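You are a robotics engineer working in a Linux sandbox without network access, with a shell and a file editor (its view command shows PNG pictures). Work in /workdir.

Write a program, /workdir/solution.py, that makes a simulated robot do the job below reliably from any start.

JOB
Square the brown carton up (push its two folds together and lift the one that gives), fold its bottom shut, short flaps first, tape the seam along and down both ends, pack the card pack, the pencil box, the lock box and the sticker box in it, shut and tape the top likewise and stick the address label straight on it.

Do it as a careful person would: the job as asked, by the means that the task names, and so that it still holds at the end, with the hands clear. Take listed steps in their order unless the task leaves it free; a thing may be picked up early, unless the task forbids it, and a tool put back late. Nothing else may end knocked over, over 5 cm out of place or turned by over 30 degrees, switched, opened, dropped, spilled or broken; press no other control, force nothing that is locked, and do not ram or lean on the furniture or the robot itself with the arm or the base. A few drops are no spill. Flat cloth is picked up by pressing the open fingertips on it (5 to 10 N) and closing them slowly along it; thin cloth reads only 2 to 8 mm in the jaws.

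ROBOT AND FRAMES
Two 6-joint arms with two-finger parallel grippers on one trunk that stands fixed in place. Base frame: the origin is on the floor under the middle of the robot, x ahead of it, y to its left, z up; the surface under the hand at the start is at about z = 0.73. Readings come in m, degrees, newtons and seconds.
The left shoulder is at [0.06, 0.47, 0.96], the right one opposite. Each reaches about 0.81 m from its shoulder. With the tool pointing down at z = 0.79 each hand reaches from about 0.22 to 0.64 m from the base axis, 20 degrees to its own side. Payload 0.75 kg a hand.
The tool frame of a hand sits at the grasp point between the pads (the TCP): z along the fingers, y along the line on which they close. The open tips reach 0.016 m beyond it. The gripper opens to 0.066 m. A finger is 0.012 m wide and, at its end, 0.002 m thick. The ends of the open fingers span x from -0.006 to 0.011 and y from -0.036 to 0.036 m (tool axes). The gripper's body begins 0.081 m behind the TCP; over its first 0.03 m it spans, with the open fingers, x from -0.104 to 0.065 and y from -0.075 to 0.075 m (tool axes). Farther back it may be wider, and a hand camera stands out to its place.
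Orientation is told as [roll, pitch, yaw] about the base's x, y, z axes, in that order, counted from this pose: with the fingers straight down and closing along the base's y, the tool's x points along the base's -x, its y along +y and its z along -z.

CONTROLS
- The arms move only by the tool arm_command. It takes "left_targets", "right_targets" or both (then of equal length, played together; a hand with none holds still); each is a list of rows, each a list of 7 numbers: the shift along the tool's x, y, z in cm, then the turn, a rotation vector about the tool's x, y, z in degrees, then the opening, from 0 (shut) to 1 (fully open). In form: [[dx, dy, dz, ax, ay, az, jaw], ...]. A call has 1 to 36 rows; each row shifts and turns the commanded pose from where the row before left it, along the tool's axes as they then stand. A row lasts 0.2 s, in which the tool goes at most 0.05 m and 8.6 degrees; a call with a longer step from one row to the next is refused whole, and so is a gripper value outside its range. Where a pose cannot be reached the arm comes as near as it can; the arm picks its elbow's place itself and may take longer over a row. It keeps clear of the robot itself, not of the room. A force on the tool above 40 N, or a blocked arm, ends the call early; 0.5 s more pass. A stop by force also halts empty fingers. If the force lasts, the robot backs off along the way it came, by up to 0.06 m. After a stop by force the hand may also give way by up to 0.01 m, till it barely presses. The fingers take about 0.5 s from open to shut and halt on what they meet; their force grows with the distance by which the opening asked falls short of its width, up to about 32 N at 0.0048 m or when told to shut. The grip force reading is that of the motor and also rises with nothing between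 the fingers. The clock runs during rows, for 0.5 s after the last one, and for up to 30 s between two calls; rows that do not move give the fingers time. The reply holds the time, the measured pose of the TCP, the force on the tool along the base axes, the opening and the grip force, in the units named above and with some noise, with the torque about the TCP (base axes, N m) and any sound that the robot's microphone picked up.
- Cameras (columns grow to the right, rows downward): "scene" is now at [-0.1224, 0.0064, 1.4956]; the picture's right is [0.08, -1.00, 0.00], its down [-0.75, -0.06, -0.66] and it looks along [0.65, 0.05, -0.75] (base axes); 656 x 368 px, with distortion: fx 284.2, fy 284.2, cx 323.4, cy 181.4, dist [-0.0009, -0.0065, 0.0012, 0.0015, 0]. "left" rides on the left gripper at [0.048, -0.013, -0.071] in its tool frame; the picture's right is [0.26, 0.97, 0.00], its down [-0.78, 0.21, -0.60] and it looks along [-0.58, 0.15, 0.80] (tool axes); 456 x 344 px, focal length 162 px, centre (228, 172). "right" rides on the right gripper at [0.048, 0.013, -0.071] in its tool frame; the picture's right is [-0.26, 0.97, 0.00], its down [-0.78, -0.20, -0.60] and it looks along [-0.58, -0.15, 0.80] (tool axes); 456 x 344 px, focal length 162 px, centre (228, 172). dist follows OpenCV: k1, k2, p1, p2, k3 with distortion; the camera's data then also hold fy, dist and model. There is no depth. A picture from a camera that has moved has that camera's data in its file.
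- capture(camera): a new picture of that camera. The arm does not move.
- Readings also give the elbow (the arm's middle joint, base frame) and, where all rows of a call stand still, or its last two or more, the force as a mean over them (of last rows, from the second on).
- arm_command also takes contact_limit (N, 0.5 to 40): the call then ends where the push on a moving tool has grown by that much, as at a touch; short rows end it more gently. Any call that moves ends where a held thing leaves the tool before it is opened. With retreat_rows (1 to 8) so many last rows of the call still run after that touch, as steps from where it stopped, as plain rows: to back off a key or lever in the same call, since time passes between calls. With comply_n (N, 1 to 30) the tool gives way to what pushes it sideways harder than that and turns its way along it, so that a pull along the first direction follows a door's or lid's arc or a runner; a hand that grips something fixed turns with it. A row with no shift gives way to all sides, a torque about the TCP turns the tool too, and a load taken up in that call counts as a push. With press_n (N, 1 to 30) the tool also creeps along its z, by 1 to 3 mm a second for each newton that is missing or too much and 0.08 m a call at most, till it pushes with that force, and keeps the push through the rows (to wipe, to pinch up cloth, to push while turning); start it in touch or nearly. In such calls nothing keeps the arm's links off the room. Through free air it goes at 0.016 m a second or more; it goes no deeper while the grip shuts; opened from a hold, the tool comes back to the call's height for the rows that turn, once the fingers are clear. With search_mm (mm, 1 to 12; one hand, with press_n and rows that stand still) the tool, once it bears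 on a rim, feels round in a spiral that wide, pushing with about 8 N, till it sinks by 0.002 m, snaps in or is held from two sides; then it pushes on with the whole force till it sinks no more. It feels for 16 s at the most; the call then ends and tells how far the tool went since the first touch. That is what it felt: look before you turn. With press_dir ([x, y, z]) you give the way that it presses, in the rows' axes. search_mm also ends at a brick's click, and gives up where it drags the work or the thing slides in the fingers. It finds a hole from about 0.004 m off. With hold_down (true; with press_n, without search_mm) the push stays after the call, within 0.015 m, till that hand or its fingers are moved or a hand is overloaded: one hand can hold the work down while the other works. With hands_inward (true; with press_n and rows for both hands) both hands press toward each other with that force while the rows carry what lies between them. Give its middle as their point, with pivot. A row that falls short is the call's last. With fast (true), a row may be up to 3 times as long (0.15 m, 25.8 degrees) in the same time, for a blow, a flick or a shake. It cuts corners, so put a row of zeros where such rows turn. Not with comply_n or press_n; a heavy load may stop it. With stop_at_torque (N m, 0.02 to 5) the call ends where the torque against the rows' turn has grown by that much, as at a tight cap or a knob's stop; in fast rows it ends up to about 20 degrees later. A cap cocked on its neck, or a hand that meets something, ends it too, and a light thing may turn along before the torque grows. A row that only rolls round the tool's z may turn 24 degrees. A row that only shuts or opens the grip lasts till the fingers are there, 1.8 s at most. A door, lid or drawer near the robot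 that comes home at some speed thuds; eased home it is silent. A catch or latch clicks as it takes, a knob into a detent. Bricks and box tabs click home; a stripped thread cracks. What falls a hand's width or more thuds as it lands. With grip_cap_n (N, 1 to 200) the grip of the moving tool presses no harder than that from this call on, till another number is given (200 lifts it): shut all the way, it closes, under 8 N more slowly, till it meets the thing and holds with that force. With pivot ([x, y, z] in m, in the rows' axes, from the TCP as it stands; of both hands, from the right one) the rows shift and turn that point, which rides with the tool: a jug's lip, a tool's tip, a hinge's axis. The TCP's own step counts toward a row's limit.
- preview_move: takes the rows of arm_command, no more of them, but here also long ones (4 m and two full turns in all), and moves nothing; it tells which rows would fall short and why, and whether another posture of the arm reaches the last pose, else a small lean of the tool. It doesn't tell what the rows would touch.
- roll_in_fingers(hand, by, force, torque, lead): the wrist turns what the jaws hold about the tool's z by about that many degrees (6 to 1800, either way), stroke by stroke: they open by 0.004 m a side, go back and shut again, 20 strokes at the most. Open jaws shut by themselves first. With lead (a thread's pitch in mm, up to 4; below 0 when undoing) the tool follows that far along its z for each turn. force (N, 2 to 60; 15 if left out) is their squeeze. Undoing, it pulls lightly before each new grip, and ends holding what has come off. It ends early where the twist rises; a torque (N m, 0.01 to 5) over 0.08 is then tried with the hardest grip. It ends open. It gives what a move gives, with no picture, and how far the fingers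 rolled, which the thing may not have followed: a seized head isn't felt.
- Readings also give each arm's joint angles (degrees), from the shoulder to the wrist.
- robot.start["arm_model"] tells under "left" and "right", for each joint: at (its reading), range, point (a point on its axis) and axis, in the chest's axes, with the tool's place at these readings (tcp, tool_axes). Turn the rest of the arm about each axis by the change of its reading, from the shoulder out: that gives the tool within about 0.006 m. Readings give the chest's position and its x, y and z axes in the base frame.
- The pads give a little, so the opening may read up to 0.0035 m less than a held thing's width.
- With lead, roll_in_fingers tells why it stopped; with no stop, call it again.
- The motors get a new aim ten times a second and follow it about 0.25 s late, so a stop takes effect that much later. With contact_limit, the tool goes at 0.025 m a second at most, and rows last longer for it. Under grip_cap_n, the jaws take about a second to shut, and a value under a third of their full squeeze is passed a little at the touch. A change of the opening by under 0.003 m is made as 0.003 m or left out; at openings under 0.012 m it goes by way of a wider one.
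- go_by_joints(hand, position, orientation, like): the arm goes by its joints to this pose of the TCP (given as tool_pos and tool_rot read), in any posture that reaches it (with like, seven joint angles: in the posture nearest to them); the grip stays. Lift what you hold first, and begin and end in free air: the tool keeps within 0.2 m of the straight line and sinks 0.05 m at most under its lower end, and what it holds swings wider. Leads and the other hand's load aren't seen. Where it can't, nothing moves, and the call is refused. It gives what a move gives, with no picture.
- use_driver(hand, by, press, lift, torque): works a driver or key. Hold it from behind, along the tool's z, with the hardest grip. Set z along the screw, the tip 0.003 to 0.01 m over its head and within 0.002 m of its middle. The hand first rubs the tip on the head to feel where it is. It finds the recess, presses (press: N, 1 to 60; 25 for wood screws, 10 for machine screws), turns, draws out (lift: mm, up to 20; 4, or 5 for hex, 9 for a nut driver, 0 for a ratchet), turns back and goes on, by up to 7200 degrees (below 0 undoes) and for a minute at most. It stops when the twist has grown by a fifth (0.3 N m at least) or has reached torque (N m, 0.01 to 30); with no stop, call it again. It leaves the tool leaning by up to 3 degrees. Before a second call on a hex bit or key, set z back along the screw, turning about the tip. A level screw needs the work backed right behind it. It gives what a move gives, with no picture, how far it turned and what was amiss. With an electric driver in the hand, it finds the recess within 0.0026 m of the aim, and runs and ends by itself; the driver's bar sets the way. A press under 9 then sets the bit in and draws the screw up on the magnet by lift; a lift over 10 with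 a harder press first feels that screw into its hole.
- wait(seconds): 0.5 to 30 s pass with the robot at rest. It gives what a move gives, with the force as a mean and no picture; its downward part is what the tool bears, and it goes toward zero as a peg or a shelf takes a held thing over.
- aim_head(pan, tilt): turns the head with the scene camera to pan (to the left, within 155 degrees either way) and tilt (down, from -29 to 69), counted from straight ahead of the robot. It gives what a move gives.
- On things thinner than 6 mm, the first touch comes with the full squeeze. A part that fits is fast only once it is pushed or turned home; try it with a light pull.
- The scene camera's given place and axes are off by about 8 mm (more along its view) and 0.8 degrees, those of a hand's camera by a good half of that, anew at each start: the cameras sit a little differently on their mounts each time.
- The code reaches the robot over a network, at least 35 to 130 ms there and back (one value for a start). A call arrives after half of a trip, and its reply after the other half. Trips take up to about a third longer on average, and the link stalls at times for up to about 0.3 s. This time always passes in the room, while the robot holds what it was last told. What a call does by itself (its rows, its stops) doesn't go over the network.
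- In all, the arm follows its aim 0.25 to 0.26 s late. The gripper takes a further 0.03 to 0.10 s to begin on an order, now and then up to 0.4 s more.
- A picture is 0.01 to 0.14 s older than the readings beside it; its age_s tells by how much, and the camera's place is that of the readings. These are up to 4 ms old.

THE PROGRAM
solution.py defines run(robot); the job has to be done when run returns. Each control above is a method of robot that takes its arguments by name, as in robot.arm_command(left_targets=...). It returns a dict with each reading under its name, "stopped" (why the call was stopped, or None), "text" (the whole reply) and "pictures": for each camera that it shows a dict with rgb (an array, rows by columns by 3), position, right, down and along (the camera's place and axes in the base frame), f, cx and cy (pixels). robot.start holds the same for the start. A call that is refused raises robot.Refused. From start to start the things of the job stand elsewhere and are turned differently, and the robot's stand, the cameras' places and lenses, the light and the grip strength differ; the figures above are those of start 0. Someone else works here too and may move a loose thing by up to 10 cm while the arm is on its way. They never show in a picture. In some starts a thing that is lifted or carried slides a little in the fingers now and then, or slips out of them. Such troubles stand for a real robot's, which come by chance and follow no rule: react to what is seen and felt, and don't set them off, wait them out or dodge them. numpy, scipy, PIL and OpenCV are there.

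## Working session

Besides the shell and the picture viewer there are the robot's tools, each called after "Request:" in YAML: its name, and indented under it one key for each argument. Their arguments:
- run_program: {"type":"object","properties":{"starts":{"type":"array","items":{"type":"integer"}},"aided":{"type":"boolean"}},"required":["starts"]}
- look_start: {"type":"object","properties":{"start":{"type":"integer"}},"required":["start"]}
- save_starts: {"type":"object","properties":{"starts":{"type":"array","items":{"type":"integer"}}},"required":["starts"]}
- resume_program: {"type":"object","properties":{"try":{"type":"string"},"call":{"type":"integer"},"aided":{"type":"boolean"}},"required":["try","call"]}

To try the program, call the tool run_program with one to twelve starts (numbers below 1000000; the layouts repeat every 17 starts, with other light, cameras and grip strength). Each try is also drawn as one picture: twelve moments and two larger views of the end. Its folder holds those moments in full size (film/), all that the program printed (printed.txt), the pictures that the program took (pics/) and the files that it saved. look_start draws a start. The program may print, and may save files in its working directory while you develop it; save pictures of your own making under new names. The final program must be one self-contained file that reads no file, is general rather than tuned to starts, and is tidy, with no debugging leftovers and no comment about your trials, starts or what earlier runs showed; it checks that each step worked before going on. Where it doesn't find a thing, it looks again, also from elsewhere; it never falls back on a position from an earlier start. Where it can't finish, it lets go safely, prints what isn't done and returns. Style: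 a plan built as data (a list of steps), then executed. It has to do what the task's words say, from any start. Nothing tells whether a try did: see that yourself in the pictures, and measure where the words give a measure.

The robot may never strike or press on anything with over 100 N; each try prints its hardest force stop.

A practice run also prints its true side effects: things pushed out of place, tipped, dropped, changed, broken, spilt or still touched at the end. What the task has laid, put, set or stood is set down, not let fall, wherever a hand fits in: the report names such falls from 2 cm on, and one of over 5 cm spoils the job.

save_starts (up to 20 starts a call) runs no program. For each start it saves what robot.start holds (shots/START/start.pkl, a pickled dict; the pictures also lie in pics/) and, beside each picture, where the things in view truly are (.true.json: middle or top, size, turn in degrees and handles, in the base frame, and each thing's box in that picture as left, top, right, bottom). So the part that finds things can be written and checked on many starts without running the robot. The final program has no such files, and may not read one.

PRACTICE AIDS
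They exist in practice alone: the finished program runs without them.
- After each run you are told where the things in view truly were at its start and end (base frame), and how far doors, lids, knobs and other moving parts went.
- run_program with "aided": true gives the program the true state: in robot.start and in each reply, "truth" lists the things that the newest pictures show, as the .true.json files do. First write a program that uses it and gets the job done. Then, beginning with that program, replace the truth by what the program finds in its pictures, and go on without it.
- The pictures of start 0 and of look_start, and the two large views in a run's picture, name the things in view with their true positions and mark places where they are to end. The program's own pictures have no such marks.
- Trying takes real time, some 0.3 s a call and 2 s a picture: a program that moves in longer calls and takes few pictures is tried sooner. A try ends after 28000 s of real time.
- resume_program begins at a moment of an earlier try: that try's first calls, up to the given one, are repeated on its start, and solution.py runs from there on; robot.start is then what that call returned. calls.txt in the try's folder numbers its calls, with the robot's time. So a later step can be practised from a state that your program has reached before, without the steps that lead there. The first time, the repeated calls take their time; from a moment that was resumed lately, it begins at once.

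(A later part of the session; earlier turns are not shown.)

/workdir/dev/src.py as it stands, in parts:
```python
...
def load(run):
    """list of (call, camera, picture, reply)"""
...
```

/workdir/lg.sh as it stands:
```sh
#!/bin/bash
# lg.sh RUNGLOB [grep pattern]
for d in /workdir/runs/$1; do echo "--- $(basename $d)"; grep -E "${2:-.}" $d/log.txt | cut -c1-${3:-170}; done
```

Request:
run_program:
  starts: [14,0,1,2,5,7]
  aided: true

```text
start 14: the program ran to its end; ended at 342 s after 162 calls; force stops 1, the hardest at 40 N; side effects: none; picture: runs/104_start14/film.png
truly, at the start (base frame, m): card pack middle [0.382, 0.125, 0.742], turned -87.0 degrees; brown carton inside top [0.447, -0.075, 0.808], turned -90.0 degrees; pencil box middle [0.55, 0.074, 0.739], turned -6.0 degrees; lock box middle [0.482, 0.229, 0.746], turned 33.0 degrees; sticker box middle [0.477, 0.318, 0.744], turned -27.0 degrees; address label middle [0.63, 0.16, 0.806], turned -90.0 degrees; brown carton front bottom flap middle [0.403, -0.075, 0.732], turned to 0.0 degrees (shut 90.0, open 0.0); brown carton left bottom flap middle [0.407, -0.045, 0.738], turned to 0.0 degrees (shut 90.0, open 0.0); brown carton back bottom flap middle [0.403, -0.225, 0.741], turned to 0.0 degrees (shut 90.0, open 0.0); brown carton left wall middle [0.487, -0.045, 0.738], turned to 2.0 degrees (shut 90.0, open 0.0); brown carton back wall middle [0.487, -0.225, 0.741], turned to 178.0 degrees (shut 90.0, open 0.0); brown carton left top flap middle [0.567, -0.045, 0.738], turned to 0.0 degrees (shut 90.0, open 0.0); brown carton front top flap middle [0.571, -0.075, 0.732], turned to 0.0 degrees (shut 90.0, open 0.0); brown carton back top flap middle [0.571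, -0.225, 0.741], turned to 0.0 degrees (shut 90.0, open 0.0)
truly, at the end (base frame, m): brown carton middle [0.248, -0.288, 0.845], turned -72.0 degrees; card pack middle [0.384, 0.398, 0.742], turned -179.0 degrees; brown carton inside top [0.319, -0.263, 0.889], turned -72.0 degrees; pencil box middle [0.556, 0.396, 0.739], turned -179.0 degrees; lock box middle [0.482, 0.229, 0.746], turned 33.0 degrees; sticker box middle [0.477, 0.318, 0.744], turned -27.0 degrees; address label middle [0.63, 0.16, 0.806], turned -90.0 degrees; brown carton back bottom flap middle [0.392, -0.246, 0.937], turned to -0.8 degrees (shut 90.0, open 0.0); brown carton back wall middle [0.396, -0.247, 0.853], turned to 93.1 degrees (shut 90.0, open 0.0); brown carton left bottom flap middle [0.294, -0.197, 0.91], turned to 56.9 degrees (shut 90.0, open 0.0); brown carton left wall middle [0.289, -0.166, 0.847], turned to 86.9 degrees (shut 90.0, open 0.0); brown carton back top flap middle [0.401, -0.246, 0.769], turned to -0.6 degrees (shut 90.0, open 0.0); brown carton right bottom flap middle [0.344, -0.335, 0.908], turned to 66.1 degrees (shut 90.0, open 0.0); brown carton left top flap middle [0.293, -0.166, 0.767], turned to 0.3 degrees (shut 90.0, open 0.0); brown carton front bottom flap middle [0.243, -0.288, 0.929], turned to -1.3 degrees (shut 90.0, open 0.0); brown carton right wall middle [0.356, -0.369, 0.851], turned to 86.9 degrees (shut 90.0, open 0.0)
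truly, parts that move: brown carton front bottom flap turns from 90 (shut) to 0 (open) degrees: 0 at the start, -1.5 to 0.2 on the way, -1.3 at the end; brown carton left bottom flap turns from 90 (shut) to 0 (open) degrees: 0 at the start, -2.1 to 97 on the way, 56.9 at the end; brown carton back bottom flap turns from 90 (shut) to 0 (open) degrees: 0 at the start, -10.6 to 43 on the way, -0.8 at the end; brown carton left wall turns from 90 (shut) to 0 (open) degrees: 2 at the start, 2 to 135 on the way, 86.9 at the end; brown carton back wall turns from 90 (shut) to 0 (open) degrees: 178 at the start, 45 to 178 on the way, 93.1 at the end; brown carton left top flap turns from 90 (shut) to 0 (open) degrees: 0 at the start, -0.3 to 0.3 on the way, 0.3 at the end; brown carton front top flap turns from 90 (shut) to 0 (open) degrees: 0 at the start, 0 to 1.5 on the way, 0.9 at the end; brown carton back top flap turns from 90 (shut) to 0 (open) degrees: 0 at the start, -2.8 to 13.1 on the way, -0.6 at the end

start 0: the program ran to its end; ended at 255 s after 108 calls; force stops 0; side effects: parcel back bottom is still touched; picture: runs/104_start0/film.png
truly, at the start (base frame, m): card pack middle [0.397, 0.423, 0.742], turned -14.0 degrees; brown carton inside top [0.407, 0.0, 0.808], turned -134.0 degrees; pencil box middle [0.278, 0.277, 0.739], turned 106.0 degrees; lock box middle [0.389, 0.323, 0.746], turned -43.0 degrees; sticker box middle [0.323, 0.151, 0.744], turned -155.0 degrees; address label middle [0.429, 0.184, 0.806], turned -79.0 degrees; brown carton front bottom flap middle [0.375, 0.031, 0.732], turned to 0.0 degrees (shut 90.0, open 0.0); brown carton left bottom flap middle [0.399, 0.05, 0.738], turned to 0.0 degrees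 (shut 90.0, open 0.0); brown carton back bottom flap middle [0.272, -0.078, 0.741], turned to 0.0 degrees (shut 90.0, open 0.0); brown carton left wall middle [0.457, -0.005, 0.738], turned to 2.0 degrees (shut 90.0, open 0.0); brown carton back wall middle [0.333, -0.136, 0.741], turned to 178.0 degrees (shut 90.0, open 0.0); brown carton left top flap middle [0.515, -0.06, 0.738], turned to 0.0 degrees (shut 90.0, open 0.0); brown carton front top flap middle [0.497, -0.085, 0.732], turned to 0.0 degrees (shut 90.0, open 0.0); brown carton back top flap middle [0.393, -0.193, 0.741], turned to 0.0 degrees (shut 90.0, open 0.0); label feeder middle [0.481, 0.194, 0.767], turned -79.0 degrees; carton leaflet middle [0.728, -0.15, 0.863], turned -93.0 degrees
truly, at the end (base frame, m): brown carton middle [0.361, -0.183, 0.852], turned 13.0 degrees; card pack middle [0.397, 0.423, 0.742], turned -14.0 degrees; brown carton inside top [0.344, -0.108, 0.891], turned 13.0 degrees; pencil box middle [0.278, 0.277, 0.739], turned 106.0 degrees; lock box middle [0.389, 0.323, 0.746], turned -43.0 degrees; sticker box middle [0.323, 0.15, 0.744], turned -156.0 degrees; address label middle [0.429, 0.184, 0.806], turned -79.0 degrees; brown carton back bottom flap middle [0.333, -0.029, 0.935], turned to -3.0 degrees (shut 90.0, open 0.0); brown carton right bottom flap middle [0.417, -0.09, 0.907], turned to 69.1 degrees (shut 90.0, open 0.0); brown carton left bottom flap middle [0.275, -0.125, 0.914], turned to 56.8 degrees (shut 90.0, open 0.0); brown carton back wall middle [0.334, -0.031, 0.851], turned to 92.8 degrees (shut 90.0, open 0.0); brown carton right wall middle [0.452, -0.083, 0.852], turned to 87.2 degrees (shut 90.0, open 0.0); brown carton front bottom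 flap middle [0.362, -0.187, 0.935], turned to -6.6 degrees (shut 90.0, open 0.0); brown carton left wall middle [0.243, -0.131, 0.852], turned to 87.2 degrees (shut 90.0, open 0.0); brown carton back top flap middle [0.334, -0.032, 0.768], turned to 0.3 degrees (shut 90.0, open 0.0); brown carton right top flap middle [0.452, -0.084, 0.772], turned to 0.3 degrees (shut 90.0, open 0.0)
truly, parts that move: brown carton front bottom flap turns from 90 (shut) to 0 (open) degrees: 0 at the start, -20.1 to 0.1 on the way, -6.6 at the end; brown carton left bottom flap turns from 90 (shut) to 0 (open) degrees: 0 at the start, -2.6 to 109.2 on the way, 56.8 at the end; brown carton back bottom flap turns from 90 (shut) to 0 (open) degrees: 0 at the start, -20.6 to 46 on the way, -3 at the end; brown carton left wall turns from 90 (shut) to 0 (open) degrees: 2 at the start, 2 to 135 on the way, 87.2 at the end; brown carton back wall turns from 90 (shut) to 0 (open) degrees: 178 at the start, 45 to 178 on the way, 92.8 at the end; brown carton left top flap turns from 90 (shut) to 0 (open) degrees: 0 at the start, -0.5 to 2.9 on the way, 1.8 at the end; brown carton front top flap turns from 90 (shut) to 0 (open) degrees: 0 at the start, 0 to 1.2 on the way, 0.7 at the end; brown carton back top flap turns from 90 (shut) to 0 (open) degrees: 0 at the start, -5.7 to 11.1 on the way, 0.3 at the end

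start 1: the program ran to its end; ended at 158 s after 85 calls; force stops 0; side effects: none; picture: runs/104_start1/film.png
truly, at the start (base frame, m): card pack middle [0.416, 0.091, 0.742], turned 20.0 degrees; brown carton inside top [0.45, -0.191, 0.808], turned -76.0 degrees; pencil box middle [0.361, 0.19, 0.739], turned -179.0 degrees; lock box middle [0.307, 0.102, 0.746], turned -22.0 degrees; sticker box middle [0.537, 0.092, 0.744], turned 92.0 degrees; address label middle [0.607, 0.06, 0.806], turned -75.0 degrees; brown carton left bottom flap middle [0.404, -0.172, 0.738], turned to 0.0 degrees (shut 90.0, open 0.0); brown carton front bottom flap middle [0.407, -0.202, 0.732], turned to 0.0 degrees (shut 90.0, open 0.0); brown carton left wall middle [0.482, -0.153, 0.738], turned to 2.0 degrees (shut 90.0, open 0.0); brown carton back bottom flap middle [0.442, -0.348, 0.741], turned to 0.0 degrees (shut 90.0, open 0.0); brown carton back wall middle [0.524, -0.328, 0.741], turned to 178.0 degrees (shut 90.0, open 0.0); brown carton left top flap middle [0.559, -0.134, 0.738], turned to 0.0 degrees (shut 90.0, open 0.0); brown carton front top flap middle [0.57, -0.163, 0.732], turned to 0.0 degrees (shut 90.0, open 0.0); brown carton back top flap middle [0.605, -0.308, 0.741], turned to 0.0 degrees (shut 90.0, open 0.0)
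truly, at the end (base frame, m): brown carton middle [0.488, -0.138, 0.732], turned -78.0 degrees; card pack middle [0.508, 0.291, 0.742], turned 1.0 degrees; brown carton inside top [0.449, -0.147, 0.808], turned -78.0 degrees; pencil box middle [0.361, 0.19, 0.739], turned -179.0 degrees; lock box middle [0.401, 0.291, 0.746], turned -90.0 degrees; sticker box middle [0.537, 0.092, 0.744], turned 92.0 degrees; brown carton right wall middle [0.525, -0.315, 0.734], turned to 2.0 degrees (shut 90.0, open 0.0); brown carton left wall middle [0.481, -0.109, 0.738], turned to 2.0 degrees (shut 90.0, open 0.0); brown carton left top flap middle [0.56, -0.092, 0.738], turned to 0.0 degrees (shut 90.0, open 0.0); brown carton back wall middle [0.519, -0.285, 0.741], turned to 178.0 degrees (shut 90.0, open 0.0); brown carton right top flap middle [0.603, -0.298, 0.734], turned to -0.0 degrees (shut 90.0, open 0.0); brown carton right bottom flap middle [0.447, -0.331, 0.734], turned to -0.0 degrees (shut 90.0, open 0.0); brown carton left bottom flap middle [0.403, -0.125, 0.738], turned to 0.0 degrees (shut 90.0, open 0.0); brown carton back top flap middle [0.601, -0.268, 0.741], turned to 0.0 degrees (shut 90.0, open 0.0); brown carton back bottom flap middle [0.437, -0.302, 0.741], turned to 0.0 degrees (shut 90.0, open 0.0); brown carton front top flap middle [0.57, -0.121, 0.732], turned to 0.0 degrees (shut 90.0, open 0.0)
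truly, parts that move: brown carton left bottom flap turns from 90 (shut) to 0 (open) degrees: 0 at the start, 0 to 0 on the way, 0 at the end; brown carton front bottom flap turns from 90 (shut) to 0 (open) degrees: 0 at the start, 0 to 0 on the way, 0 at the end; brown carton left wall turns from 90 (shut) to 0 (open) degrees: 2 at the start, 2 to 2 on the way, 2 at the end; brown carton back bottom flap turns from 90 (shut) to 0 (open) degrees: 0 at the start, 0 to 0 on the way, 0 at the end; brown carton back wall turns from 90 (shut) to 0 (open) degrees: 178 at the start, 178 to 178 on the way, 178 at the end; brown carton left top flap turns from 90 (shut) to 0 (open) degrees: 0 at the start, 0 to 0 on the way, 0 at the end; brown carton front top flap turns from 90 (shut) to 0 (open) degrees: 0 at the start, 0 to 0 on the way, 0 at the end; brown carton back top flap turns from 90 (shut) to 0 (open) degrees: 0 at the start, 0 to 0 on the way, 0 at the end

start 2: the program ran to its end; ended at 281 s after 138 calls; force stops 1, the hardest at 40 N; side effects: none; picture: runs/104_start2/film.png
truly, at the start (base frame, m): brown carton middle [0.331, -0.217, 0.732], turned -84.0 degrees; card pack middle [0.332, 0.184, 0.742], turned 138.0 degrees; brown carton inside top [0.292, -0.221, 0.808], turned -84.0 degrees; pencil box middle [0.416, 0.005, 0.739], turned -109.0 degrees; lock box middle [0.463, 0.171, 0.746], turned -12.0 degrees; sticker box middle [0.318, 0.035, 0.744], turned 61.0 degrees; address label middle [0.545, 0.053, 0.806], turned -96.0 degrees; brown carton left wall middle [0.328, -0.187, 0.738], turned to 2.0 degrees (shut 90.0, open 0.0); brown carton left top flap middle [0.407, -0.179, 0.738], turned to 0.0 degrees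 (shut 90.0, open 0.0); brown carton front top flap middle [0.414, -0.208, 0.732], turned to 0.0 degrees (shut 90.0, open 0.0); brown carton left bottom flap middle [0.248, -0.195, 0.738], turned to 0.0 degrees (shut 90.0, open 0.0); brown carton front bottom flap middle [0.248, -0.226, 0.732], turned to 0.0 degrees (shut 90.0, open 0.0); brown carton back wall middle [0.347, -0.366, 0.741], turned to 178.0 degrees (shut 90.0, open 0.0); brown carton back top flap middle [0.43, -0.357, 0.741], turned to 0.0 degrees (shut 90.0, open 0.0); brown carton back bottom flap middle [0.263, -0.375, 0.741], turned to 0.0 degrees (shut 90.0, open 0.0); label feeder middle [0.598, 0.048, 0.767], turned -96.0 degrees
truly, at the end (base frame, m): card pack middle [0.332, 0.184, 0.742], turned 138.0 degrees; brown carton inside top [0.326, -0.102, 0.808], turned -86.0 degrees; pencil box middle [0.478, 0.289, 0.739], turned -180.0 degrees; lock box middle [0.463, 0.171, 0.746], turned -12.0 degrees; sticker box middle [0.371, 0.289, 0.744], turned 0.0 degrees; address label middle [0.545, 0.053, 0.806], turned -96.0 degrees; brown carton back top flap middle [0.459, -0.239, 0.77], turned to 0.0 degrees (shut 90.0, open 0.0); brown carton back wall middle [0.375, -0.245, 0.77], turned to 166.8 degrees (shut 90.0, open 0.0); brown carton back bottom flap middle [0.292, -0.251, 0.77], turned to 0.0 degrees (shut 90.0, open 0.0); brown carton right bottom flap middle [0.298, -0.283, 0.749], turned to -0.1 degrees (shut 90.0, open 0.0); brown carton front top flap middle [0.449, -0.093, 0.732], turned to 0.9 degrees (shut 90.0, open 0.0); brown carton left top flap middle [0.442, -0.061, 0.753], turned to 0.0 degrees (shut 90.0, open 0.0); brown carton left wall middle [0.363, -0.067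, 0.753], turned to 13.2 degrees (shut 90.0, open 0.0); brown carton left bottom flap middle [0.283, -0.073, 0.753], turned to 0.0 degrees (shut 90.0, open 0.0); carton leaflet middle [0.73, -0.377, 0.863], turned -95.0 degrees; brown carton front bottom flap middle [0.281, -0.105, 0.732], turned to 0.3 degrees (shut 90.0, open 0.0)
truly, parts that move: brown carton left wall turns from 90 (shut) to 0 (open) degrees: 2 at the start, 2 to 49.7 on the way, 13.2 at the end; brown carton left top flap turns from 90 (shut) to 0 (open) degrees: 0 at the start, 0 to 0 on the way, 0 at the end; brown carton front top flap turns from 90 (shut) to 0 (open) degrees: 0 at the start, 0 to 0.9 on the way, 0.9 at the end; brown carton left bottom flap turns from 90 (shut) to 0 (open) degrees: 0 at the start, 0 to 0 on the way, 0 at the end; brown carton front bottom flap turns from 90 (shut) to 0 (open) degrees: 0 at the start, 0 to 0.3 on the way, 0.3 at the end; brown carton back wall turns from 90 (shut) to 0 (open) degrees: 178 at the start, 130.3 to 178 on the way, 166.8 at the end; brown carton back top flap turns from 90 (shut) to 0 (open) degrees: 0 at the start, 0 to 0 on the way, 0 at the end; brown carton back bottom flap turns from 90 (shut) to 0 (open) degrees: 0 at the start, 0 to 0 on the way, 0 at the end

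start 5: the program ran to its end; ended at 277 s after 133 calls; force stops 0; side effects: none; picture: runs/104_start5/film.png
truly, at the start (base frame, m): brown carton middle [0.437, -0.175, 0.732], turned -90.0 degrees; card pack middle [0.358, 0.052, 0.742], turned -109.0 degrees; brown carton inside top [0.397, -0.175, 0.808], turned -90.0 degrees; pencil box middle [0.478, 0.019, 0.739], turned 134.0 degrees; lock box middle [0.33, 0.179, 0.746], turned 126.0 degrees; sticker box middle [0.502, 0.18, 0.744], turned 69.0 degrees; address label middle [0.58, 0.06, 0.806], turned -90.0 degrees; brown carton back bottom flap middle [0.353, -0.325, 0.741], turned to 0.0 degrees (shut 90.0, open 0.0); brown carton back wall middle [0.437, -0.325, 0.741], turned to 178.0 degrees (shut 90.0, open 0.0); brown carton front bottom flap middle [0.353, -0.175, 0.732], turned to 0.0 degrees (shut 90.0, open 0.0); brown carton left bottom flap middle [0.357, -0.145, 0.738], turned to 0.0 degrees (shut 90.0, open 0.0); brown carton left wall middle [0.437, -0.145, 0.738], turned to 2.0 degrees (shut 90.0, open 0.0); brown carton back top flap middle [0.521, -0.325, 0.741], turned to 0.0 degrees (shut 90.0, open 0.0); label feeder middle [0.633, 0.06, 0.767], turned -90.0 degrees; brown carton front top flap middle [0.521, -0.175, 0.732], turned to 0.0 degrees (shut 90.0, open 0.0); brown carton left top flap middle [0.517, -0.145, 0.738], turned to 0.0 degrees (shut 90.0, open 0.0)
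truly, at the end (base frame, m): brown carton middle [0.335, -0.197, 0.851], turned -26.0 degrees; card pack middle [0.327, 0.293, 0.742], turned 180.0 degrees; brown carton inside top [0.37, -0.128, 0.891], turned -26.0 degrees; pencil box middle [0.461, 0.292, 0.739], turned 0.0 degrees; lock box middle [0.33, 0.179, 0.746], turned 126.0 degrees; sticker box middle [0.502, 0.18, 0.744], turned 69.0 degrees; address label middle [0.58, 0.06, 0.806], turned -90.0 degrees; brown carton left bottom flap middle [0.308, -0.099, 0.905], turned to 72.8 degrees (shut 90.0, open 0.0); brown carton right bottom flap middle [0.434, -0.159, 0.897], turned to 85.1 degrees (shut 90.0, open 0.0); brown carton back bottom flap middle [0.403, -0.07, 0.934], turned to 14.4 degrees (shut 90.0, open 0.0); brown carton right wall middle [0.467, -0.177, 0.851], turned to 88.3 degrees (shut 90.0, open 0.0); brown carton left wall middle [0.276, -0.082, 0.851], turned to 88.3 degrees (shut 90.0, open 0.0); brown carton front bottom flap middle [0.335, -0.198, 0.935], turned to -1.3 degrees (shut 90.0, open 0.0); brown carton back wall middle [0.408, -0.061, 0.851], turned to 91.7 degrees (shut 90.0, open 0.0); brown carton right top flap middle [0.467, -0.177, 0.772], turned to 0.7 degrees (shut 90.0, open 0.0); brown carton left top flap middle [0.276, -0.082, 0.772], turned to -0.2 degrees (shut 90.0, open 0.0)
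truly, parts that move: brown carton back bottom flap turns from 90 (shut) to 0 (open) degrees: 0 at the start, -10.8 to 44 on the way, 14.4 at the end; brown carton back wall turns from 90 (shut) to 0 (open) degrees: 178 at the start, 45 to 178 on the way, 91.7 at the end; brown carton front bottom flap turns from 90 (shut) to 0 (open) degrees: 0 at the start, -1.5 to 1.1 on the way, -1.3 at the end; brown carton left bottom flap turns from 90 (shut) to 0 (open) degrees: 0 at the start, -0.9 to 110.1 on the way, 72.8 at the end; brown carton left wall turns from 90 (shut) to 0 (open) degrees: 2 at the start, 2 to 135 on the way, 88.3 at the end; brown carton back top flap turns from 90 (shut) to 0 (open) degrees: 0 at the start, -0.8 to 2.2 on the way, 1.5 at the end; brown carton front top flap turns from 90 (shut) to 0 (open) degrees: 0 at the start, 0 to 1.8 on the way, 0.9 at the end; brown carton left top flap turns from 90 (shut) to 0 (open) degrees: 0 at the start, -0.2 to 0 on the way, -0.2 at the end

start 7: the program ran to its end; ended at 220 s after 114 calls; force stops 0; side effects: parcel back bottom is still touched; picture: runs/104_start7/film.png
truly, at the start (base frame, m): brown carton middle [0.437, -0.225, 0.732], turned -90.0 degrees; card pack middle [0.388, -0.025, 0.742], turned -67.0 degrees; brown carton inside top [0.397, -0.225, 0.808], turned -90.0 degrees; pencil box middle [0.51, -0.033, 0.739], turned 86.0 degrees; lock box middle [0.345, 0.16, 0.746], turned -77.0 degrees; sticker box middle [0.44, 0.176, 0.744], turned -127.0 degrees; address label middle [0.58, 0.01, 0.806], turned -90.0 degrees; brown carton back wall middle [0.437, -0.375, 0.741], turned to 178.0 degrees (shut 90.0, open 0.0); brown carton back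 bottom flap middle [0.353, -0.375, 0.741], turned to 0.0 degrees (shut 90.0, open 0.0); brown carton back top flap middle [0.521, -0.375, 0.741], turned to 0.0 degrees (shut 90.0, open 0.0); brown carton front bottom flap middle [0.353, -0.225, 0.732], turned to 0.0 degrees (shut 90.0, open 0.0); brown carton left wall middle [0.437, -0.195, 0.738], turned to 2.0 degrees (shut 90.0, open 0.0); brown carton left bottom flap middle [0.357, -0.195, 0.738], turned to 0.0 degrees (shut 90.0, open 0.0); brown carton front top flap middle [0.521, -0.225, 0.732], turned to 0.0 degrees (shut 90.0, open 0.0); brown carton left top flap middle [0.517, -0.195, 0.738], turned to 0.0 degrees (shut 90.0, open 0.0); red tape gun middle [0.456, -0.626, 0.759], turned 10.0 degrees
truly, at the end (base frame, m): brown carton middle [0.305, -0.181, 0.818], turned -70.0 degrees; card pack middle [0.548, 0.235, 0.742], turned -180.0 degrees; brown carton inside top [0.317, -0.187, 0.903], turned -70.0 degrees; pencil box middle [0.288, 0.188, 0.739], turned 91.0 degrees; lock box middle [0.363, 0.251, 0.746], turned -179.0 degrees; sticker box middle [0.44, 0.176, 0.744], turned -127.0 degrees; address label middle [0.58, 0.01, 0.806], turned -90.0 degrees; brown carton back bottom flap middle [0.336, -0.23, 0.984], turned to -2.7 degrees (shut 90.0, open 0.0); brown carton back wall middle [0.4, -0.202, 0.937], turned to 104.6 degrees (shut 90.0, open 0.0); brown carton left bottom flap middle [0.255, -0.119, 0.934], turned to 0.0 degrees (shut 90.0, open 0.0); brown carton left wall middle [0.316, -0.092, 0.89], turned to 75.4 degrees (shut 90.0, open 0.0); brown carton right bottom flap middle [0.327, -0.319, 0.908], turned to -0.0 degrees (shut 90.0, open 0.0); brown carton front bottom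 flap middle [0.241, -0.21, 0.864], turned to 0.8 degrees (shut 90.0, open 0.0); brown carton right wall middle [0.389, -0.291, 0.865], turned to 75.4 degrees (shut 90.0, open 0.0); brown carton back top flap middle [0.464, -0.173, 0.891], turned to 0.0 degrees (shut 90.0, open 0.0); brown carton left top flap middle [0.377, -0.064, 0.847], turned to -0.2 degrees (shut 90.0, open 0.0)
truly, parts that move: brown carton back wall turns from 90 (shut) to 0 (open) degrees: 178 at the start, 45 to 178 on the way, 104.6 at the end; brown carton back bottom flap turns from 90 (shut) to 0 (open) degrees: 0 at the start, -11.1 to 0 on the way, -2.7 at the end; brown carton back top flap turns from 90 (shut) to 0 (open) degrees: 0 at the start, 0 to 0 on the way, 0 at the end; brown carton front bottom flap turns from 90 (shut) to 0 (open) degrees: 0 at the start, 0 to 0.8 on the way, 0.8 at the end; brown carton left wall turns from 90 (shut) to 0 (open) degrees: 2 at the start, 2 to 135 on the way, 75.4 at the end; brown carton left bottom flap turns from 90 (shut) to 0 (open) degrees: 0 at the start, 0 to 0 on the way, 0 at the end; brown carton front top flap turns from 90 (shut) to 0 (open) degrees: 0 at the start, 0 to 1.4 on the way, 1.1 at the end; brown carton left top flap turns from 90 (shut) to 0 (open) degrees: 0 at the start, -0.2 to 0 on the way, -0.2 at the end
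```

```bash
cd /workdir; ./lg.sh '104*' '^==|Trouble|STOP|SHORT|Error|OWN|chosen|real' 200
```

```text
--- 104_start0
== 0 [0] look over the table
== 25 [1] choose where to work
   chosen {'opening': [0.45, -0.16, 0.0], 'working': [0.37, -0.085, 60.0], 'packing': [0.35, -0.02, -31.0], 'popping': [0.402, -0.102, -20.0]}
== 25 [2] make room
== 25 [3] bring the flat carton into reach
== 34 [4] square the carton up
   OWN at 457,-162,-0 skew -29 flaps 2,1,3,0
== 55 [5] stand it bottom up
   OWN at 369,-87,15 skew -21 flaps -2,-0,2,-0
== 67 [6] fold the bottom's short flaps
   OWN at 370,-85,60 skew 0 flaps -2,102,2,102
== 74 [7] fold the bottom's long flaps
Trouble in the step 'fold the bottom's long flaps': a flap is not between the fingers
== 93 [6] fold the bottom's short flaps
Trouble in the step 'fold the bottom's short flaps': a flap is not between the fingers
== 98 [6] fold the bottom's short flaps
Trouble in the step 'fold the bottom's short flaps': a flap is not between the fingers
== 103 [6] fold the bottom's short flaps
Trouble in the step 'fold the bottom's short flaps': a flap is not between the fingers
real 413
--- 104_start1
== 0 [0] look over the table
== 25 [1] choose where to work
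   chosen {'opening': [0.45, -0.14, 0.0], 'working': [0.38, -0.1, 60.0], 'packing': [0.37, -0.01, -31.0], 'popping': [0.475, -0.14, 12.983]}
== 25 [2] make room
== 57 [3] bring the flat carton into reach
== 66 [4] square the carton up
Trouble in the step 'square the carton up': the left arm cannot reach [ 0.464 -0.033  0.748] that way
== 70 [3] bring the flat carton into reach
== 73 [4] square the carton up
   SHORT left hand ou row 8 (row 8: joint 2 at its end (1 is at the shoulder); short by 0.004 m and 0.0 degrees)
Trouble in the step 'square the carton up': the left arm fell short of its aim
== 77 [3] bring the flat carton into reach
== 80 [4] square the carton up
   SHORT left hand ou row 8 (row 8: joint 2 at its end (1 is at the shoulder); short by 0.004 m and 0.0 degrees)
Trouble in the step 'square the carton up': the left arm fell short of its aim
real 227
--- 104_start14
== 0 [0] look over the table
== 25 [1] choose where to work
   chosen {'opening': [0.45, -0.14, 0.0], 'working': [0.4, -0.1, 50.0], 'packing': [0.42, 0.02, -24.0], 'popping': [0.414, -0.093, -1.159]}
== 25 [2] make room
== 54 [3] bring the flat carton into reach
== 63 [4] square the carton up
   STOP stopped in row 10 (left hand): the force on the tool passed its limit at 40 N (the readings are from after the
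Trouble in the step 'square the carton up': a move was stopped by a force
== 73 [3] bring the flat carton into reach
== 80 [4] square the carton up
   OWN at 443,-146,2 skew -29 flaps 1,0,3,3
== 100 [5] stand it bottom up
   OWN at 401,-103,6 skew -20 flaps -1,-1,2,0
== 112 [6] fold the bottom's short flaps
   OWN at 400,-100,50 skew 0 flaps -1,102,2,102
== 119 [7] fold the bottom's long flaps
   STOP stopped in row 4 (left hand): the held thing left the tool; the commanded pose is now the measured one
Trouble in the step 'fold the bottom's long flaps': the long flaps are not shut
== 147 [6] fold the bottom's short flaps
Trouble in the step 'fold the bottom's short flaps': a flap is not between the fingers
== 152 [6] fold the bottom's short flaps
Trouble in the step 'fold the bottom's short flaps': a flap is not between the fingers
== 157 [6] fold the bottom's short flaps
Trouble in the step 'fold the bottom's short flaps': a flap is not between the fingers
real 514
--- 104_start2
== 0 [0] look over the table
== 25 [1] choose where to work
   chosen {'opening': [0.43, -0.14, 0.0], 'working': [0.37, -0.1, 50.0], 'packing': [0.37, -0.01, -31.0], 'popping': [0.304, -0.111, 6.286]}
== 25 [2] make room
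== 60 [3] bring the flat carton into reach
== 69 [4] square the carton up
   STOP stopped in row 11 (left hand): the force on the tool passed its limit at 40 N (the readings are from after the
Trouble in the step 'square the carton up': a move was stopped by a force
== 78 [3] bring the flat carton into reach
Trouble in the step 'bring the flat carton into reach': the flat is nowhere to be seen
== 98 [3] bring the flat carton into reach
Trouble in the step 'bring the flat carton into reach': the flat is nowhere to be seen
== 118 [3] bring the flat carton into reach
Trouble in the step 'bring the flat carton into reach': the flat is nowhere to be seen
real 418
--- 104_start5
== 0 [0] look over the table
== 25 [1] choose where to work
   chosen {'opening': [0.45, -0.14, 0.0], 'working': [0.38, -0.115, 55.0], 'packing': [0.37, -0.01, -31.0], 'popping': [0.379, -0.176, -0.102]}
== 25 [2] make room
== 56 [3] bring the flat carton into reach
== 65 [4] square the carton up
   OWN at 425,-151,-1 skew -25 flaps 2,-1,3,3
== 86 [5] stand it bottom up
   OWN at 376,-118,10 skew -22 flaps -1,-2,-0,2
== 98 [6] fold the bottom's short flaps
   OWN at 380,-115,55 skew 0 flaps -1,102,-0,102
== 105 [7] fold the bottom's long flaps
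Trouble in the step 'fold the bottom's long flaps': a flap has jammed
== 117 [6] fold the bottom's short flaps
   STOP stopped in row 1 (left hand): the held thing left the tool; the commanded pose is now the measured one
Trouble in the step 'fold the bottom's short flaps': a flap is not between the fingers
== 123 [6] fold the bottom's short flaps
Trouble in the step 'fold the bottom's short flaps': a flap is not between the fingers
== 128 [6] fold the bottom's short flaps
Trouble in the step 'fold the bottom's short flaps': a flap is not between the fingers
real 428
--- 104_start7
== 0 [0] look over the table
== 25 [1] choose where to work
   chosen {'opening': [0.43, -0.1, 10.0], 'working': [0.37, -0.115, 55.0], 'packing': [0.34, -0.02, -31.0], 'popping': [0.349, -0.197, -0.341]}
== 25 [2] make room
== 72 [3] bring the flat carton into reach
== 81 [4] square the carton up
   OWN at 408,-143,12 skew -14 flaps -1,0,3,-1
== 102 [5] stand it bottom up
   SHORT right hand o row 5 (row 5: the arm can't take that pose from this posture; short by 0.006 m and 5.0 degrees)
Trouble in the step 'stand it bottom up': the right arm fell short of its aim
== 106 [5] stand it bottom up
   SHORT right hand o row 5 (row 5: the arm can't take that pose from this posture; short by 0.005 m and 5.0 degrees)
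Trouble in the step 'stand it bottom up': the right arm fell short of its aim
== 110 [5] stand it bottom up
   SHORT right hand o row 5 (row 5: the arm can't take that pose from this posture; short by 0.005 m and 5.0 degrees)
Trouble in the step 'stand it bottom up': the right arm fell short of its aim
real 321
```

```bash
cd /workdir; sed -n '/^== 63/,/^== 100/p' runs/104_start14/log.txt | cut -c1-170; echo; sed -n '/^== 69/,/^== 78/p' runs/104_start2/log.txt | cut -c1-170; echo;  sed -n '/^== 66/,/^== 77/p' runs/104_start1/log.txt | cut -c1-170; cat src/20_arm.py
```

```text
== 63 [4] square the carton up
#64 131s square_up:travel l 418,35,782 e -4,1,-7 F 6,-7,-3 g 45.8 | r 412,-378,786 e -1,0,-2 F 5,1,-3 g 46.0 | 
#65 132s square_up:move l 418,35,758 e -4,0,-3 F -2,2,2 g 45.8 | r 411,-378,758 e -2,0,-0 F -1,0,3 g 46.0 | 
#66 133s square_up:settle l 424,36,761 e 2,1,0 F -6,5,2 g 45.8 | 
#67 134s square_up:settle l 420,34,758 e -2,-0,-3 F 4,-6,-2 g 45.8 | r 410,-378,758 e -2,0,-1 F -1,0,2 g 46.0 | 
#68 136s square_up:move l 421,17,749 e -0,-0,1 F -6,8,2 g 45.8 | r 413,-361,751 e 0,-0,-1 F -4,-1,2 g 46.0 | 
#69 138s squeeze:move l 415,16,749 e 14,19,-7 F -4,14,-1 g 46.0 | r 413,-359,751 e 3,-13,-3 F -4,-8,1 g 46.0 | 
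#70 140s squeeze:move l 422,21,749 e 24,28,-8 F 2,14,-2 g 46.2 | r 415,-352,781 e 8,-29,-5 F -2,-17,-3 g 46.2 | 
#71 142s squeeze:move l 422,25,748 e 22,29,-10 F 6,7,1 g 46.2 | r 417,-341,827 e 13,-42,-3 F -2,-22,0 g 46.2 | 
#72 143s squeeze:move l 422,25,748 e 19,25,-9 F 6,4,1 g 46.2 | r 415,-341,828 e 7,-24,-2 F 5,-10,-1 g 46.2 | 
   STOP stopped in row 10 (left hand): the force on the tool passed its limit at 40 N (the readings are from after the
#73 146s squeeze:move l 448,14,748 e 0,0,0 F 2,-2,1 g 45.8 | r 445,-342,873 e 0,0,0 F 1,-0,2 g 46.0 | 
Trouble in the step 'square the carton up': a move was stopped by a force
== 73 [3] bring the flat carton into reach
#77 155s outlooks:travel l 346,359,1004 e -1,-2,10 F 3,-2,1 g 45.8 | r 346,-360,997 e -1,0,4 F 1,0,-4 g 46.0 | 
== 80 [4] square the carton up
#81 163s square_up:travel l 449,29,804 e -0,-5,15 F -7,6,2 g 45.8 | r 439,-375,791 e 4,4,4 F -3,0,2 g 46.0 | 
#82 164s square_up:move l 451,27,775 e 1,-6,15 F -4,3,1 g 45.8 | r 441,-375,764 e 6,4,5 F -2,0,2 g 46.0 | 
#83 165s square_up:settle l 449,35,759 e -0,1,-2 F -5,5,2 g 45.8 | r 436,-378,759 e 1,1,1 F 0,1,2 g 46.0 | 
#84 167s square_up:move l 450,16,748 e 1,-0,0 F -7,8,2 g 45.8 | r 437,-361,751 e 1,1,-0 F -4,-1,2 g 46.0 | 
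#85 169s squeeze:move l 446,16,749 e 20,22,-7 F -3,13,-0 g 46.0 | r 439,-359,752 e 6,-14,-2 F -2,-8,0 g 46.0 | 
#86 171s squeeze:move l 448,17,750 e 27,28,-7 F 5,10,-2 g 46.0 | r 443,-353,783 e 13,-35,-3 F 0,-17,-2 g 46.0 | 
#87 173s squeeze:move l 448,21,748 e 24,29,-10 F 7,4,0 g 45.8 | r 443,-329,834 e 15,-33,3 F -1,-16,4 g 46.2 | 
#88 174s squeeze:move l 448,21,748 e 20,24,-8 F 5,4,-2 g 46.0 | r 438,-331,832 e 8,-15,2 F 4,-6,2 g 46.0 | 
#89 178s squeeze:move l 447,-18,748 e 9,10,-5 F 2,3,1 g 45.8 | r 451,-273,899 e 9,-8,8 F -5,-6,9 g 46.2 | 
#90 181s squeeze:move l 439,-27,775 e 1,5,-13 F 6,-5,-6 g 45.8 | r 446,-231,902 e 6,-5,4 F -4,-5,-0 g 46.0 | 
#91 182s squeeze:move l 443,-37,820 e 8,9,-12 F 4,-0,-4 g 45.8 | r 449,-192,900 e 10,-12,5 F -6,-9,1 g 46.0 | 
#92 185s squeeze:move l 443,-24,768 e 2,2,-1 F -4,4,2 g 45.8 | r 447,-208,896 e 4,-0,2 F 5,4,2 g 46.0 | 
#93 188s squeeze:move l 447,-18,747 e 0,-0,-2 F -2,2,-0 g 46.0 | r 448,-258,902 e 0,2,6 F 2,4,6 g 46.6 | 
#94 190s square_up:move l 446,-0,747 e -4,-0,-5 F 6,-6,-5 g 45.8 | r 455,-328,882 e 5,-5,2 F 5,1,0 g 46.0 | 
#95 191s square_up:move l 449,1,795 e -1,1,-7 F 5,-4,-5 g 45.8 | r 454,-356,920 e 4,-2,-0 F -0,1,-3 g 46.0 | 
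#96 194s square_up:travel l 346,361,1003 e -1,0,9 F 4,-1,0 g 45.8 | r 347,-360,998 e 0,1,4 F 5,2,0 g 46.0 | 
   TRUE  LW=61 at 446,-180,799 yaw 2
   OWN at 443,-146,2 skew -29 flaps 1,0,3,3
== 100 [5] stand it bottom up

== 69 [4] square the carton up
#70 133s square_up:travel l 298,15,791 e 0,-2,2 F -2,4,2 g 46.6 | r 338,-395,787 e -2,-1,-0 F 5,-0,-4 g 45.9 | 
#71 134s square_up:move l 298,13,763 e 0,-4,3 F 1,-0,2 g 46.6 | r 336,-396,756 e -4,-2,-2 F -1,0,2 g 45.9 | 
#72 135s square_up:settle l 297,17,759 e -1,1,-1 F 1,2,1 g 46.6 | r 341,-393,758 e 1,1,-0 F -3,-0,2 g 45.9 | 
#73 137s square_up:move l 303,8,747 e 3,9,-1 F -5,13,8 g 46.6 | r 342,-377,752 e 4,0,1 F -1,-2,1 g 45.9 | 
#74 138s squeeze:move l 294,0,748 e 2,12,-11 F -1,7,-3 g 46.6 | r 340,-375,752 e 6,-6,-0 F -0,-6,1 g 45.9 | 
#75 140s squeeze:move l 293,1,748 e 2,16,-13 F -1,12,-2 g 46.6 | r 337,-370,782 e 7,-19,-2 F 3,-14,-2 g 45.9 | 
#76 143s squeeze:move l 293,5,748 e 1,17,-14 F -0,8,3 g 46.6 | r 338,-345,832 e 10,-17,3 F -1,-16,5 g 46.2 | 
#77 144s squeeze:move l 293,4,748 e 1,14,-12 F -0,4,-1 g 46.6 | r 337,-345,834 e 6,-5,4 F 1,-5,1 g 45.9 | 
   STOP stopped in row 11 (left hand): the force on the tool passed its limit at 40 N (the readings are from after the
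#78 146s squeeze:move l 339,-10,748 e 0,0,0 F 4,-4,0 g 46.2 | r 381,-337,861 e 0,0,0 F 4,-2,1 g 45.9 | 
Trouble in the step 'square the carton up': a move was stopped by a force
== 78 [3] bring the flat carton into reach

== 66 [4] square the carton up
#67 134s square_up:travel l 457,-18,788 e -4,-1,-2 F -9,11,2 g 46.6 | r 541,-421,786 e -1,0,-2 F 2,0,3 g 46.0 | 
#68 135s square_up:move l 458,-19,760 e -3,-2,-1 F -3,3,2 g 46.6 | r 539,-420,756 e -4,1,-2 F -6,0,3 g 46.0 | 
#69 136s square_up:settle l 459,-15,758 e -2,1,-2 F -10,10,2 g 46.6 | r 544,-422,755 e 1,-0,-3 F 4,-0,-2 g 46.0 | 
#70 137s square_up:settle l 461,-18,760 e 1,-1,-0 F -8,9,2 g 46.6 | r 540,-420,756 e -3,1,-2 F 4,1,-3 g 46.0 | 
Trouble in the step 'square the carton up': the left arm cannot reach [ 0.464 -0.033  0.748] that way
== 70 [3] bring the flat carton into reach
== 73 [4] square the carton up
#74 143s square_up:travel l 460,-11,781 e -2,1,-8 F 7,-9,-3 g 46.6 | r 539,-417,780 e -4,-1,-7 F 3,-2,-3 g 46.0 | 
#75 144s square_up:move l 460,-11,757 e -1,1,-3 F -2,1,1 g 46.6 | r 541,-416,758 e -2,1,-1 F -1,1,2 g 46.0 | 
#76 145s square_up:settle l 461,-12,760 e -0,-0,-0 F -4,4,2 g 46.6 | r 543,-417,759 e -0,0,0 F -7,0,2 g 46.0 | 
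   SHORT left hand ou row 8 (row 8: joint 2 at its end (1 is at the shoulder); short by 0.004 m and 0.0 degrees)
Trouble in the step 'square the carton up': the left arm fell short of its aim
== 77 [3] bring the flat carton into reach
# ---------------------------------------------------------------- the arms' build

SIDE = {"left": -1.0, "right": 1.0}
OTHER = {"left": "right", "right": "left"}
UPPER_ARM, FOREARM, HAND, ELBOW_BEND = 0.3059, 0.3, 0.1997, 11.31
JOINT_RANGE = np.array([[-175, 175], [-104, 70], [2, 158], [-175, 175], [6, 126], [-175, 175]], float)
JOINT_GIVE = np.array([0.6, 0.22, 0.3, 0.9, 0.35, 2.5])  # degrees per N m
JOINT_FLEX = np.array([0.0, 0.1, 0.0, 0.6, 0.0, 0.0])  # the same, but hidden from the motors
JOINT_LAG = np.array([0.26, 0.5, 0.5, 0.15, 0.13, 0.37])  # friction keeps a joint this far behind
JOINT_SAG = np.array([0.0, 1.87, 2.08, 4.3, 3.2, 0.0])  # degrees per metre of lever of the hand's own weight
WIDE_OPEN = 0.066
HAND_BODY = np.array([[x, y, -depth] for x, half, depths in (
    (0.065, 0.03, (0.055, 0.09)), (0.04, 0.03, (0.055,)), (-0.104, 0.025, (0.089, 0.12)), (-0.082, 0.025, (0.089,)),
    (-0.06, 0.025, (0.089, 0.12)), (0.02, 0.075, (0.081, 0.111)), (-0.02, 0.075, (0.081, 0.111)), (0.03, 0.04, (0.081,)),
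    (-0.03, 0.04, (0.081,)), (0.035, 0.035, (0.14, 0.17, 0.2)), (-0.035, 0.035, (0.14, 0.17, 0.2)))
    for y in (-half, 0, half) for depth in depths])


def shoulder(hand):
    return np.array([0.06, -0.47 * SIDE[hand], 0.96])


def chain(hand, joints):
    """The tool's pose, and a point and the axis of each joint."""
    side, top = SIDE[hand], shoulder(hand)
    waist = Rz(side * joints[0])
    elbow = top + UPPER_ARM * (waist @ Ry(joints[1] + ELBOW_BEND))[:, 2]
    fore = waist @ Ry(joints[1] + joints[2])
    wrist = elbow + FOREARM * fore[:, 2]
    bent = fore @ Rz(side * joints[3]) @ Ry(joints[4])
    tool = bent @ Rz(side * joints[5])
    axes = np.array([side * Z, waist[:, 1], waist[:, 1], side * fore[:, 2], bent[:, 1], side * tool[:, 2]])
    return T(wrist + HAND * tool[:, 2], tool), np.array([top, top, elbow, wrist, wrist, wrist]), axes


def pose_at(hand, joints):
    return chain(hand, joints)[0]


def joints_for(hand, pose):
    """The joints that give this pose, or the nearest to it, and how many degrees they have to spare."""
    side = SIDE[hand]
    wrist = pose[:3, 3] - HAND * pose[:3, 2] - shoulder(hand)
    reach = np.linalg.norm(wrist)
    cosine = min(1.0, (reach ** 2 - UPPER_ARM ** 2 - FOREARM ** 2) / (2 * UPPER_ARM * FOREARM))
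    elbow = np.arccos(max(cosine, -1))
    lean = np.arctan2(np.hypot(*wrist[:2]), wrist[2]) - np.arctan2(FOREARM * np.sin(elbow), UPPER_ARM + FOREARM * cosine)
    waist, lean, elbow = np.degrees([np.arctan2(wrist[1], wrist[0]), lean, elbow])
    rest = (Rz(waist) @ Ry(lean + elbow)).T @ pose[:3, :3]
    roll, bend, spin = np.degrees([np.arctan2(rest[1, 2], rest[0, 2]), np.arccos(np.clip(rest[2, 2], -1, 1)),
                                   np.arctan2(rest[2, 1], -rest[2, 0])])
    joints = np.array([side * waist, lean - ELBOW_BEND, elbow + ELBOW_BEND, side * roll, bend, side * spin])
    spare = min((joints - JOINT_RANGE[:, 0]).min(), (JOINT_RANGE[:, 1] - joints).min(), (0.602 - reach) * 600)
    return joints, spare


def joint_torques(hand, joints, force, on_tool):
    """What a force on a point of the tool does to the joints."""
    pose, points, axes = chain(hand, joints)
    return np.cross(axes, app(pose, on_tool) - points) @ np.asarray(force, float)


def pressing(hand, pose, push, on_tool=(0, 0, 0.016)):
    """The aim that keeps the soft arm at this pose while it pushes with this force."""
    joints, spare = joints_for(hand, pose)
    if spare < -3:
        return pose
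    return pose_at(hand, joints + (JOINT_GIVE + JOINT_FLEX) * joint_torques(hand, joints, push, on_tool))


def finger_points(jaw):
    half = jaw * WIDE_OPEN / 2
    return np.array([[x * (0.006 + 0.28 * back), side * (half + 0.003 + 0.27 * back), 0.016 - back]
                     for back in np.linspace(0, 0.072, 5) for x in (-1, 1) for side in (-1, 1)])


def hand_points(pose, jaw):
    return app(pose, np.vstack([HAND_BODY, finger_points(jaw)]))


def forearm_points(hand, joints):
    elbow, wrist = chain(hand, joints)[1][2:4]
    return elbow + (wrist - elbow) * np.linspace(0, 1, 9)[:, None]


def off_the_robot(points):
    """How far points keep from the plate that the arms stand on."""
    return np.maximum(points[..., 0] - 0.185, points[..., 2] - 0.86).min()
```

```bash
cd /workdir; cat > dev/calls.py <<'E'
import sys,pickle,glob,numpy as np
# calls.py RUN from to [keys]
d=glob.glob('/workdir/runs/'+sys.argv[1])[0]; L=[i for i in pickle.load(open(d+'/log.pkl','rb')) if i[0]!='joints']
M=pickle.load(open(d+'/marks.pkl','rb')); first=min(M) if M else 0
for n in range(int(sys.argv[2]),int(sys.argv[3])+1):
    name,k,r=L[n-first]
    if 'left_tool_pos' in r: print(n,name,{h:len(k.get(h+'_targets',[])) for h in('left','right')},*[f"{h[0]} {np.round(r[h+'_joint angles']).astype(int).tolist()} M {r[h+'_moment']}" for h in ('left','right') if h+'_targets' in k],r['stopped'] or '')
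E
python3 dev/calls.py 104_start14 71 73; python3 dev/calls.py 104_start14 88 91;python3 dev/calls.py 104_start2 76 78; python3 - <<'E'
import pickle
L=[i for i in pickle.load(open('/workdir/runs/104_start14/log.pkl','rb')) if i[0]!='joints']
print(L[73][2]['text'][:900]); import numpy as np; np.set_printoptions(precision=2,suppress=True); print(np.array(L[73][1]['left_targets']))
E
grep -h -c "passed its limit" runs/0[7-9]*/log.txt | sort | uniq -c
```

```text
71 arm_command {'left': 8, 'right': 8} l [46, 52, 0, 71, 20, 46, -62] M [0.39, -0.08, 0.02] r [11, 18, 0, 118, 26, 43, -100] M [-0.21, -0.04, 0.51] 
72 arm_command {'left': 3, 'right': 3} l [46, 52, 0, 72, 21, 45, -63] M [0.11, 0.2, -0.14] r [11, 18, 0, 118, 26, 43, -100] M [-0.14, 0.07, 0.16] 
73 arm_command {'left': 16, 'right': 16} l [42, 54, 0, 70, 37, 41, -79] M [-0.12, -0.12, -0.03] r [13, 16, 0, 108, 14, 52, -87] M [-0.09, 0.07, 0.03] stopped in row 10 (left hand): the force on the tool passed its limit at 40 N (the readings are from after the stop); the commanded pose is now the measured one
88 arm_command {'left': 3, 'right': 3} l [44, 56, 0, 62, 20, 51, -64] M [0.15, -0.2, -0.07] r [12, 20, 0, 112, 26, 45, -98] M [-0.05, -0.07, -0.29] 
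89 arm_command {'left': 16, 'right': 16} l [42, 57, 0, 70, 62, 38, -100] M [0.09, -0.04, -0.09] r [24, 18, 0, 98, 8, 58, -73] M [0.03, 0.19, -0.06] 
90 arm_command {'left': 10, 'right': 10} l [41, 55, 0, 75, 80, 41, -116] M [0.1, 0.0, 0.11] r [33, 24, 0, 89, -3, 66, -60] M [0.06, -0.05, 0.11] 
91 arm_command {'left': 6, 'right': 6} l [40, 54, 0, 78, 99, 49, -132] M [0.17, 0.01, 0.11] r [37, 28, 0, 82, -3, 68, -55] M [0.05, -0.06, 0.01] 
76 arm_command {'left': 8, 'right': 8} l [59, 41, 0, 92, 20, 30, -38] M [0.47, -0.24, 0.15] r [10, 7, 0, 133, 35, 42, -105] M [-0.11, 0.14, 0.21] 
77 arm_command {'left': 2, 'right': 2} l [59, 41, 0, 93, 21, 30, -38] M [0.21, 0.14, -0.09] r [10, 7, 0, 133, 34, 43, -106] M [-0.01, 0.15, -0.15] 
78 arm_command {'left': 22, 'right': 22} l [53, 45, 0, 87, 40, 30, -64] M [0.0, -0.02, -0.14] r [12, 9, 0, 122, 25, 49, -90] M [-0.07, 0.06, 0.07] stopped in row 11 (left hand): the force on the tool passed its limit at 40 N (the readings are from after the stop); the commanded pose is now the measured one
t: 146.0
left_tool_pos: [0.4454, 0.014, 0.7492]
left_tool_rot: [1.5, -31.2, -95.7]
left_ft_force: [2.3, -2.2, 0.6]
left_moment: [-0.12, -0.12, -0.03]
left_finger_gap: 0.0458
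left_grip_force: 0.1
left_joint angles: [42.1, 54.0, 0.0, 70.1, 37.4, 41.4, -78.7]
left_elbow: [0.2661, 0.2839, 1.0879]
right_tool_pos: [0.4465, -0.34, 0.868]
right_tool_rot: [-2.2, -12.0, 91.9]
right_ft_force: [1.3, -0.5, 1.9]
right_moment: [-0.09, 0.07, 0.03]
right_finger_gap: 0.046
right_grip_force: 0.0
right_joint angles: [13.1, 16.3, 0.0, 107.6, 14.4, 52.3, -87.1]
right_elbow: [0.198, -0.4378, 1.2309]
left joints allow a turn about the tool's z of: [90.0, -250.0]
right joints allow a turn about the tool's z of: [260.0, -80.0]
chest position: [-0.0001, -0.0001, 0.9601]
chest axes: [[1.0, 0.0, 0.0], [0.0, 1.0, 0.0001], [0.0, -0.0001, 1.0]]
head pan, tilt: [-6.0, 50.1]
stops so far: 1, the hardest at 40 N
stopped i
[[-0.07  0.23  0.43  0.08 -1.4  -0.28  0.7 ]
 [-0.04  0.25  0.42  0.02 -1.31 -0.16  0.7 ]
 [-0.34  0.41  0.03 -0.33 -1.64 -0.01  0.7 ]
 [-0.37  0.43  0.03 -0.37 -1.67  0.01  0.7 ]
 [-0.24  0.33  0.11 -0.22 -1.54 -0.05  0.7 ]
 [-0.19  0.29  0.14 -0.17 -1.49 -0.08  0.7 ]
 [-0.19  0.29  0.15 -0.17 -1.5  -0.07  0.7 ]
 [-0.18  0.29  0.15 -0.17 -1.5  -0.07  0.7 ]
 [-0.18  0.29  0.16 -0.18 -1.51 -0.07  0.7 ]
 [-0.18  0.29  0.17 -0.18 -1.51 -0.07  0.7 ]
 [-0.18  0.29  0.18 -0.19 -1.51 -0.06  0.7 ]
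 [-0.17  0.28  0.18 -0.19 -1.52 -0.06  0.7 ]
 [ 0.66 -0.37  0.22  0.47 -0.9  -0.48  0.7 ]
 [ 0.03  0.09  0.02 -0.14 -1.54 -0.    0.7 ]
 [ 0.08  0.04 -0.03 -0.13 -1.55  0.02  0.7 ]
 [ 0.08  0.04 -0.03 -0.14 -1.55  0.02  0.7 ]]
     33 0
      5 1
      3 2
```

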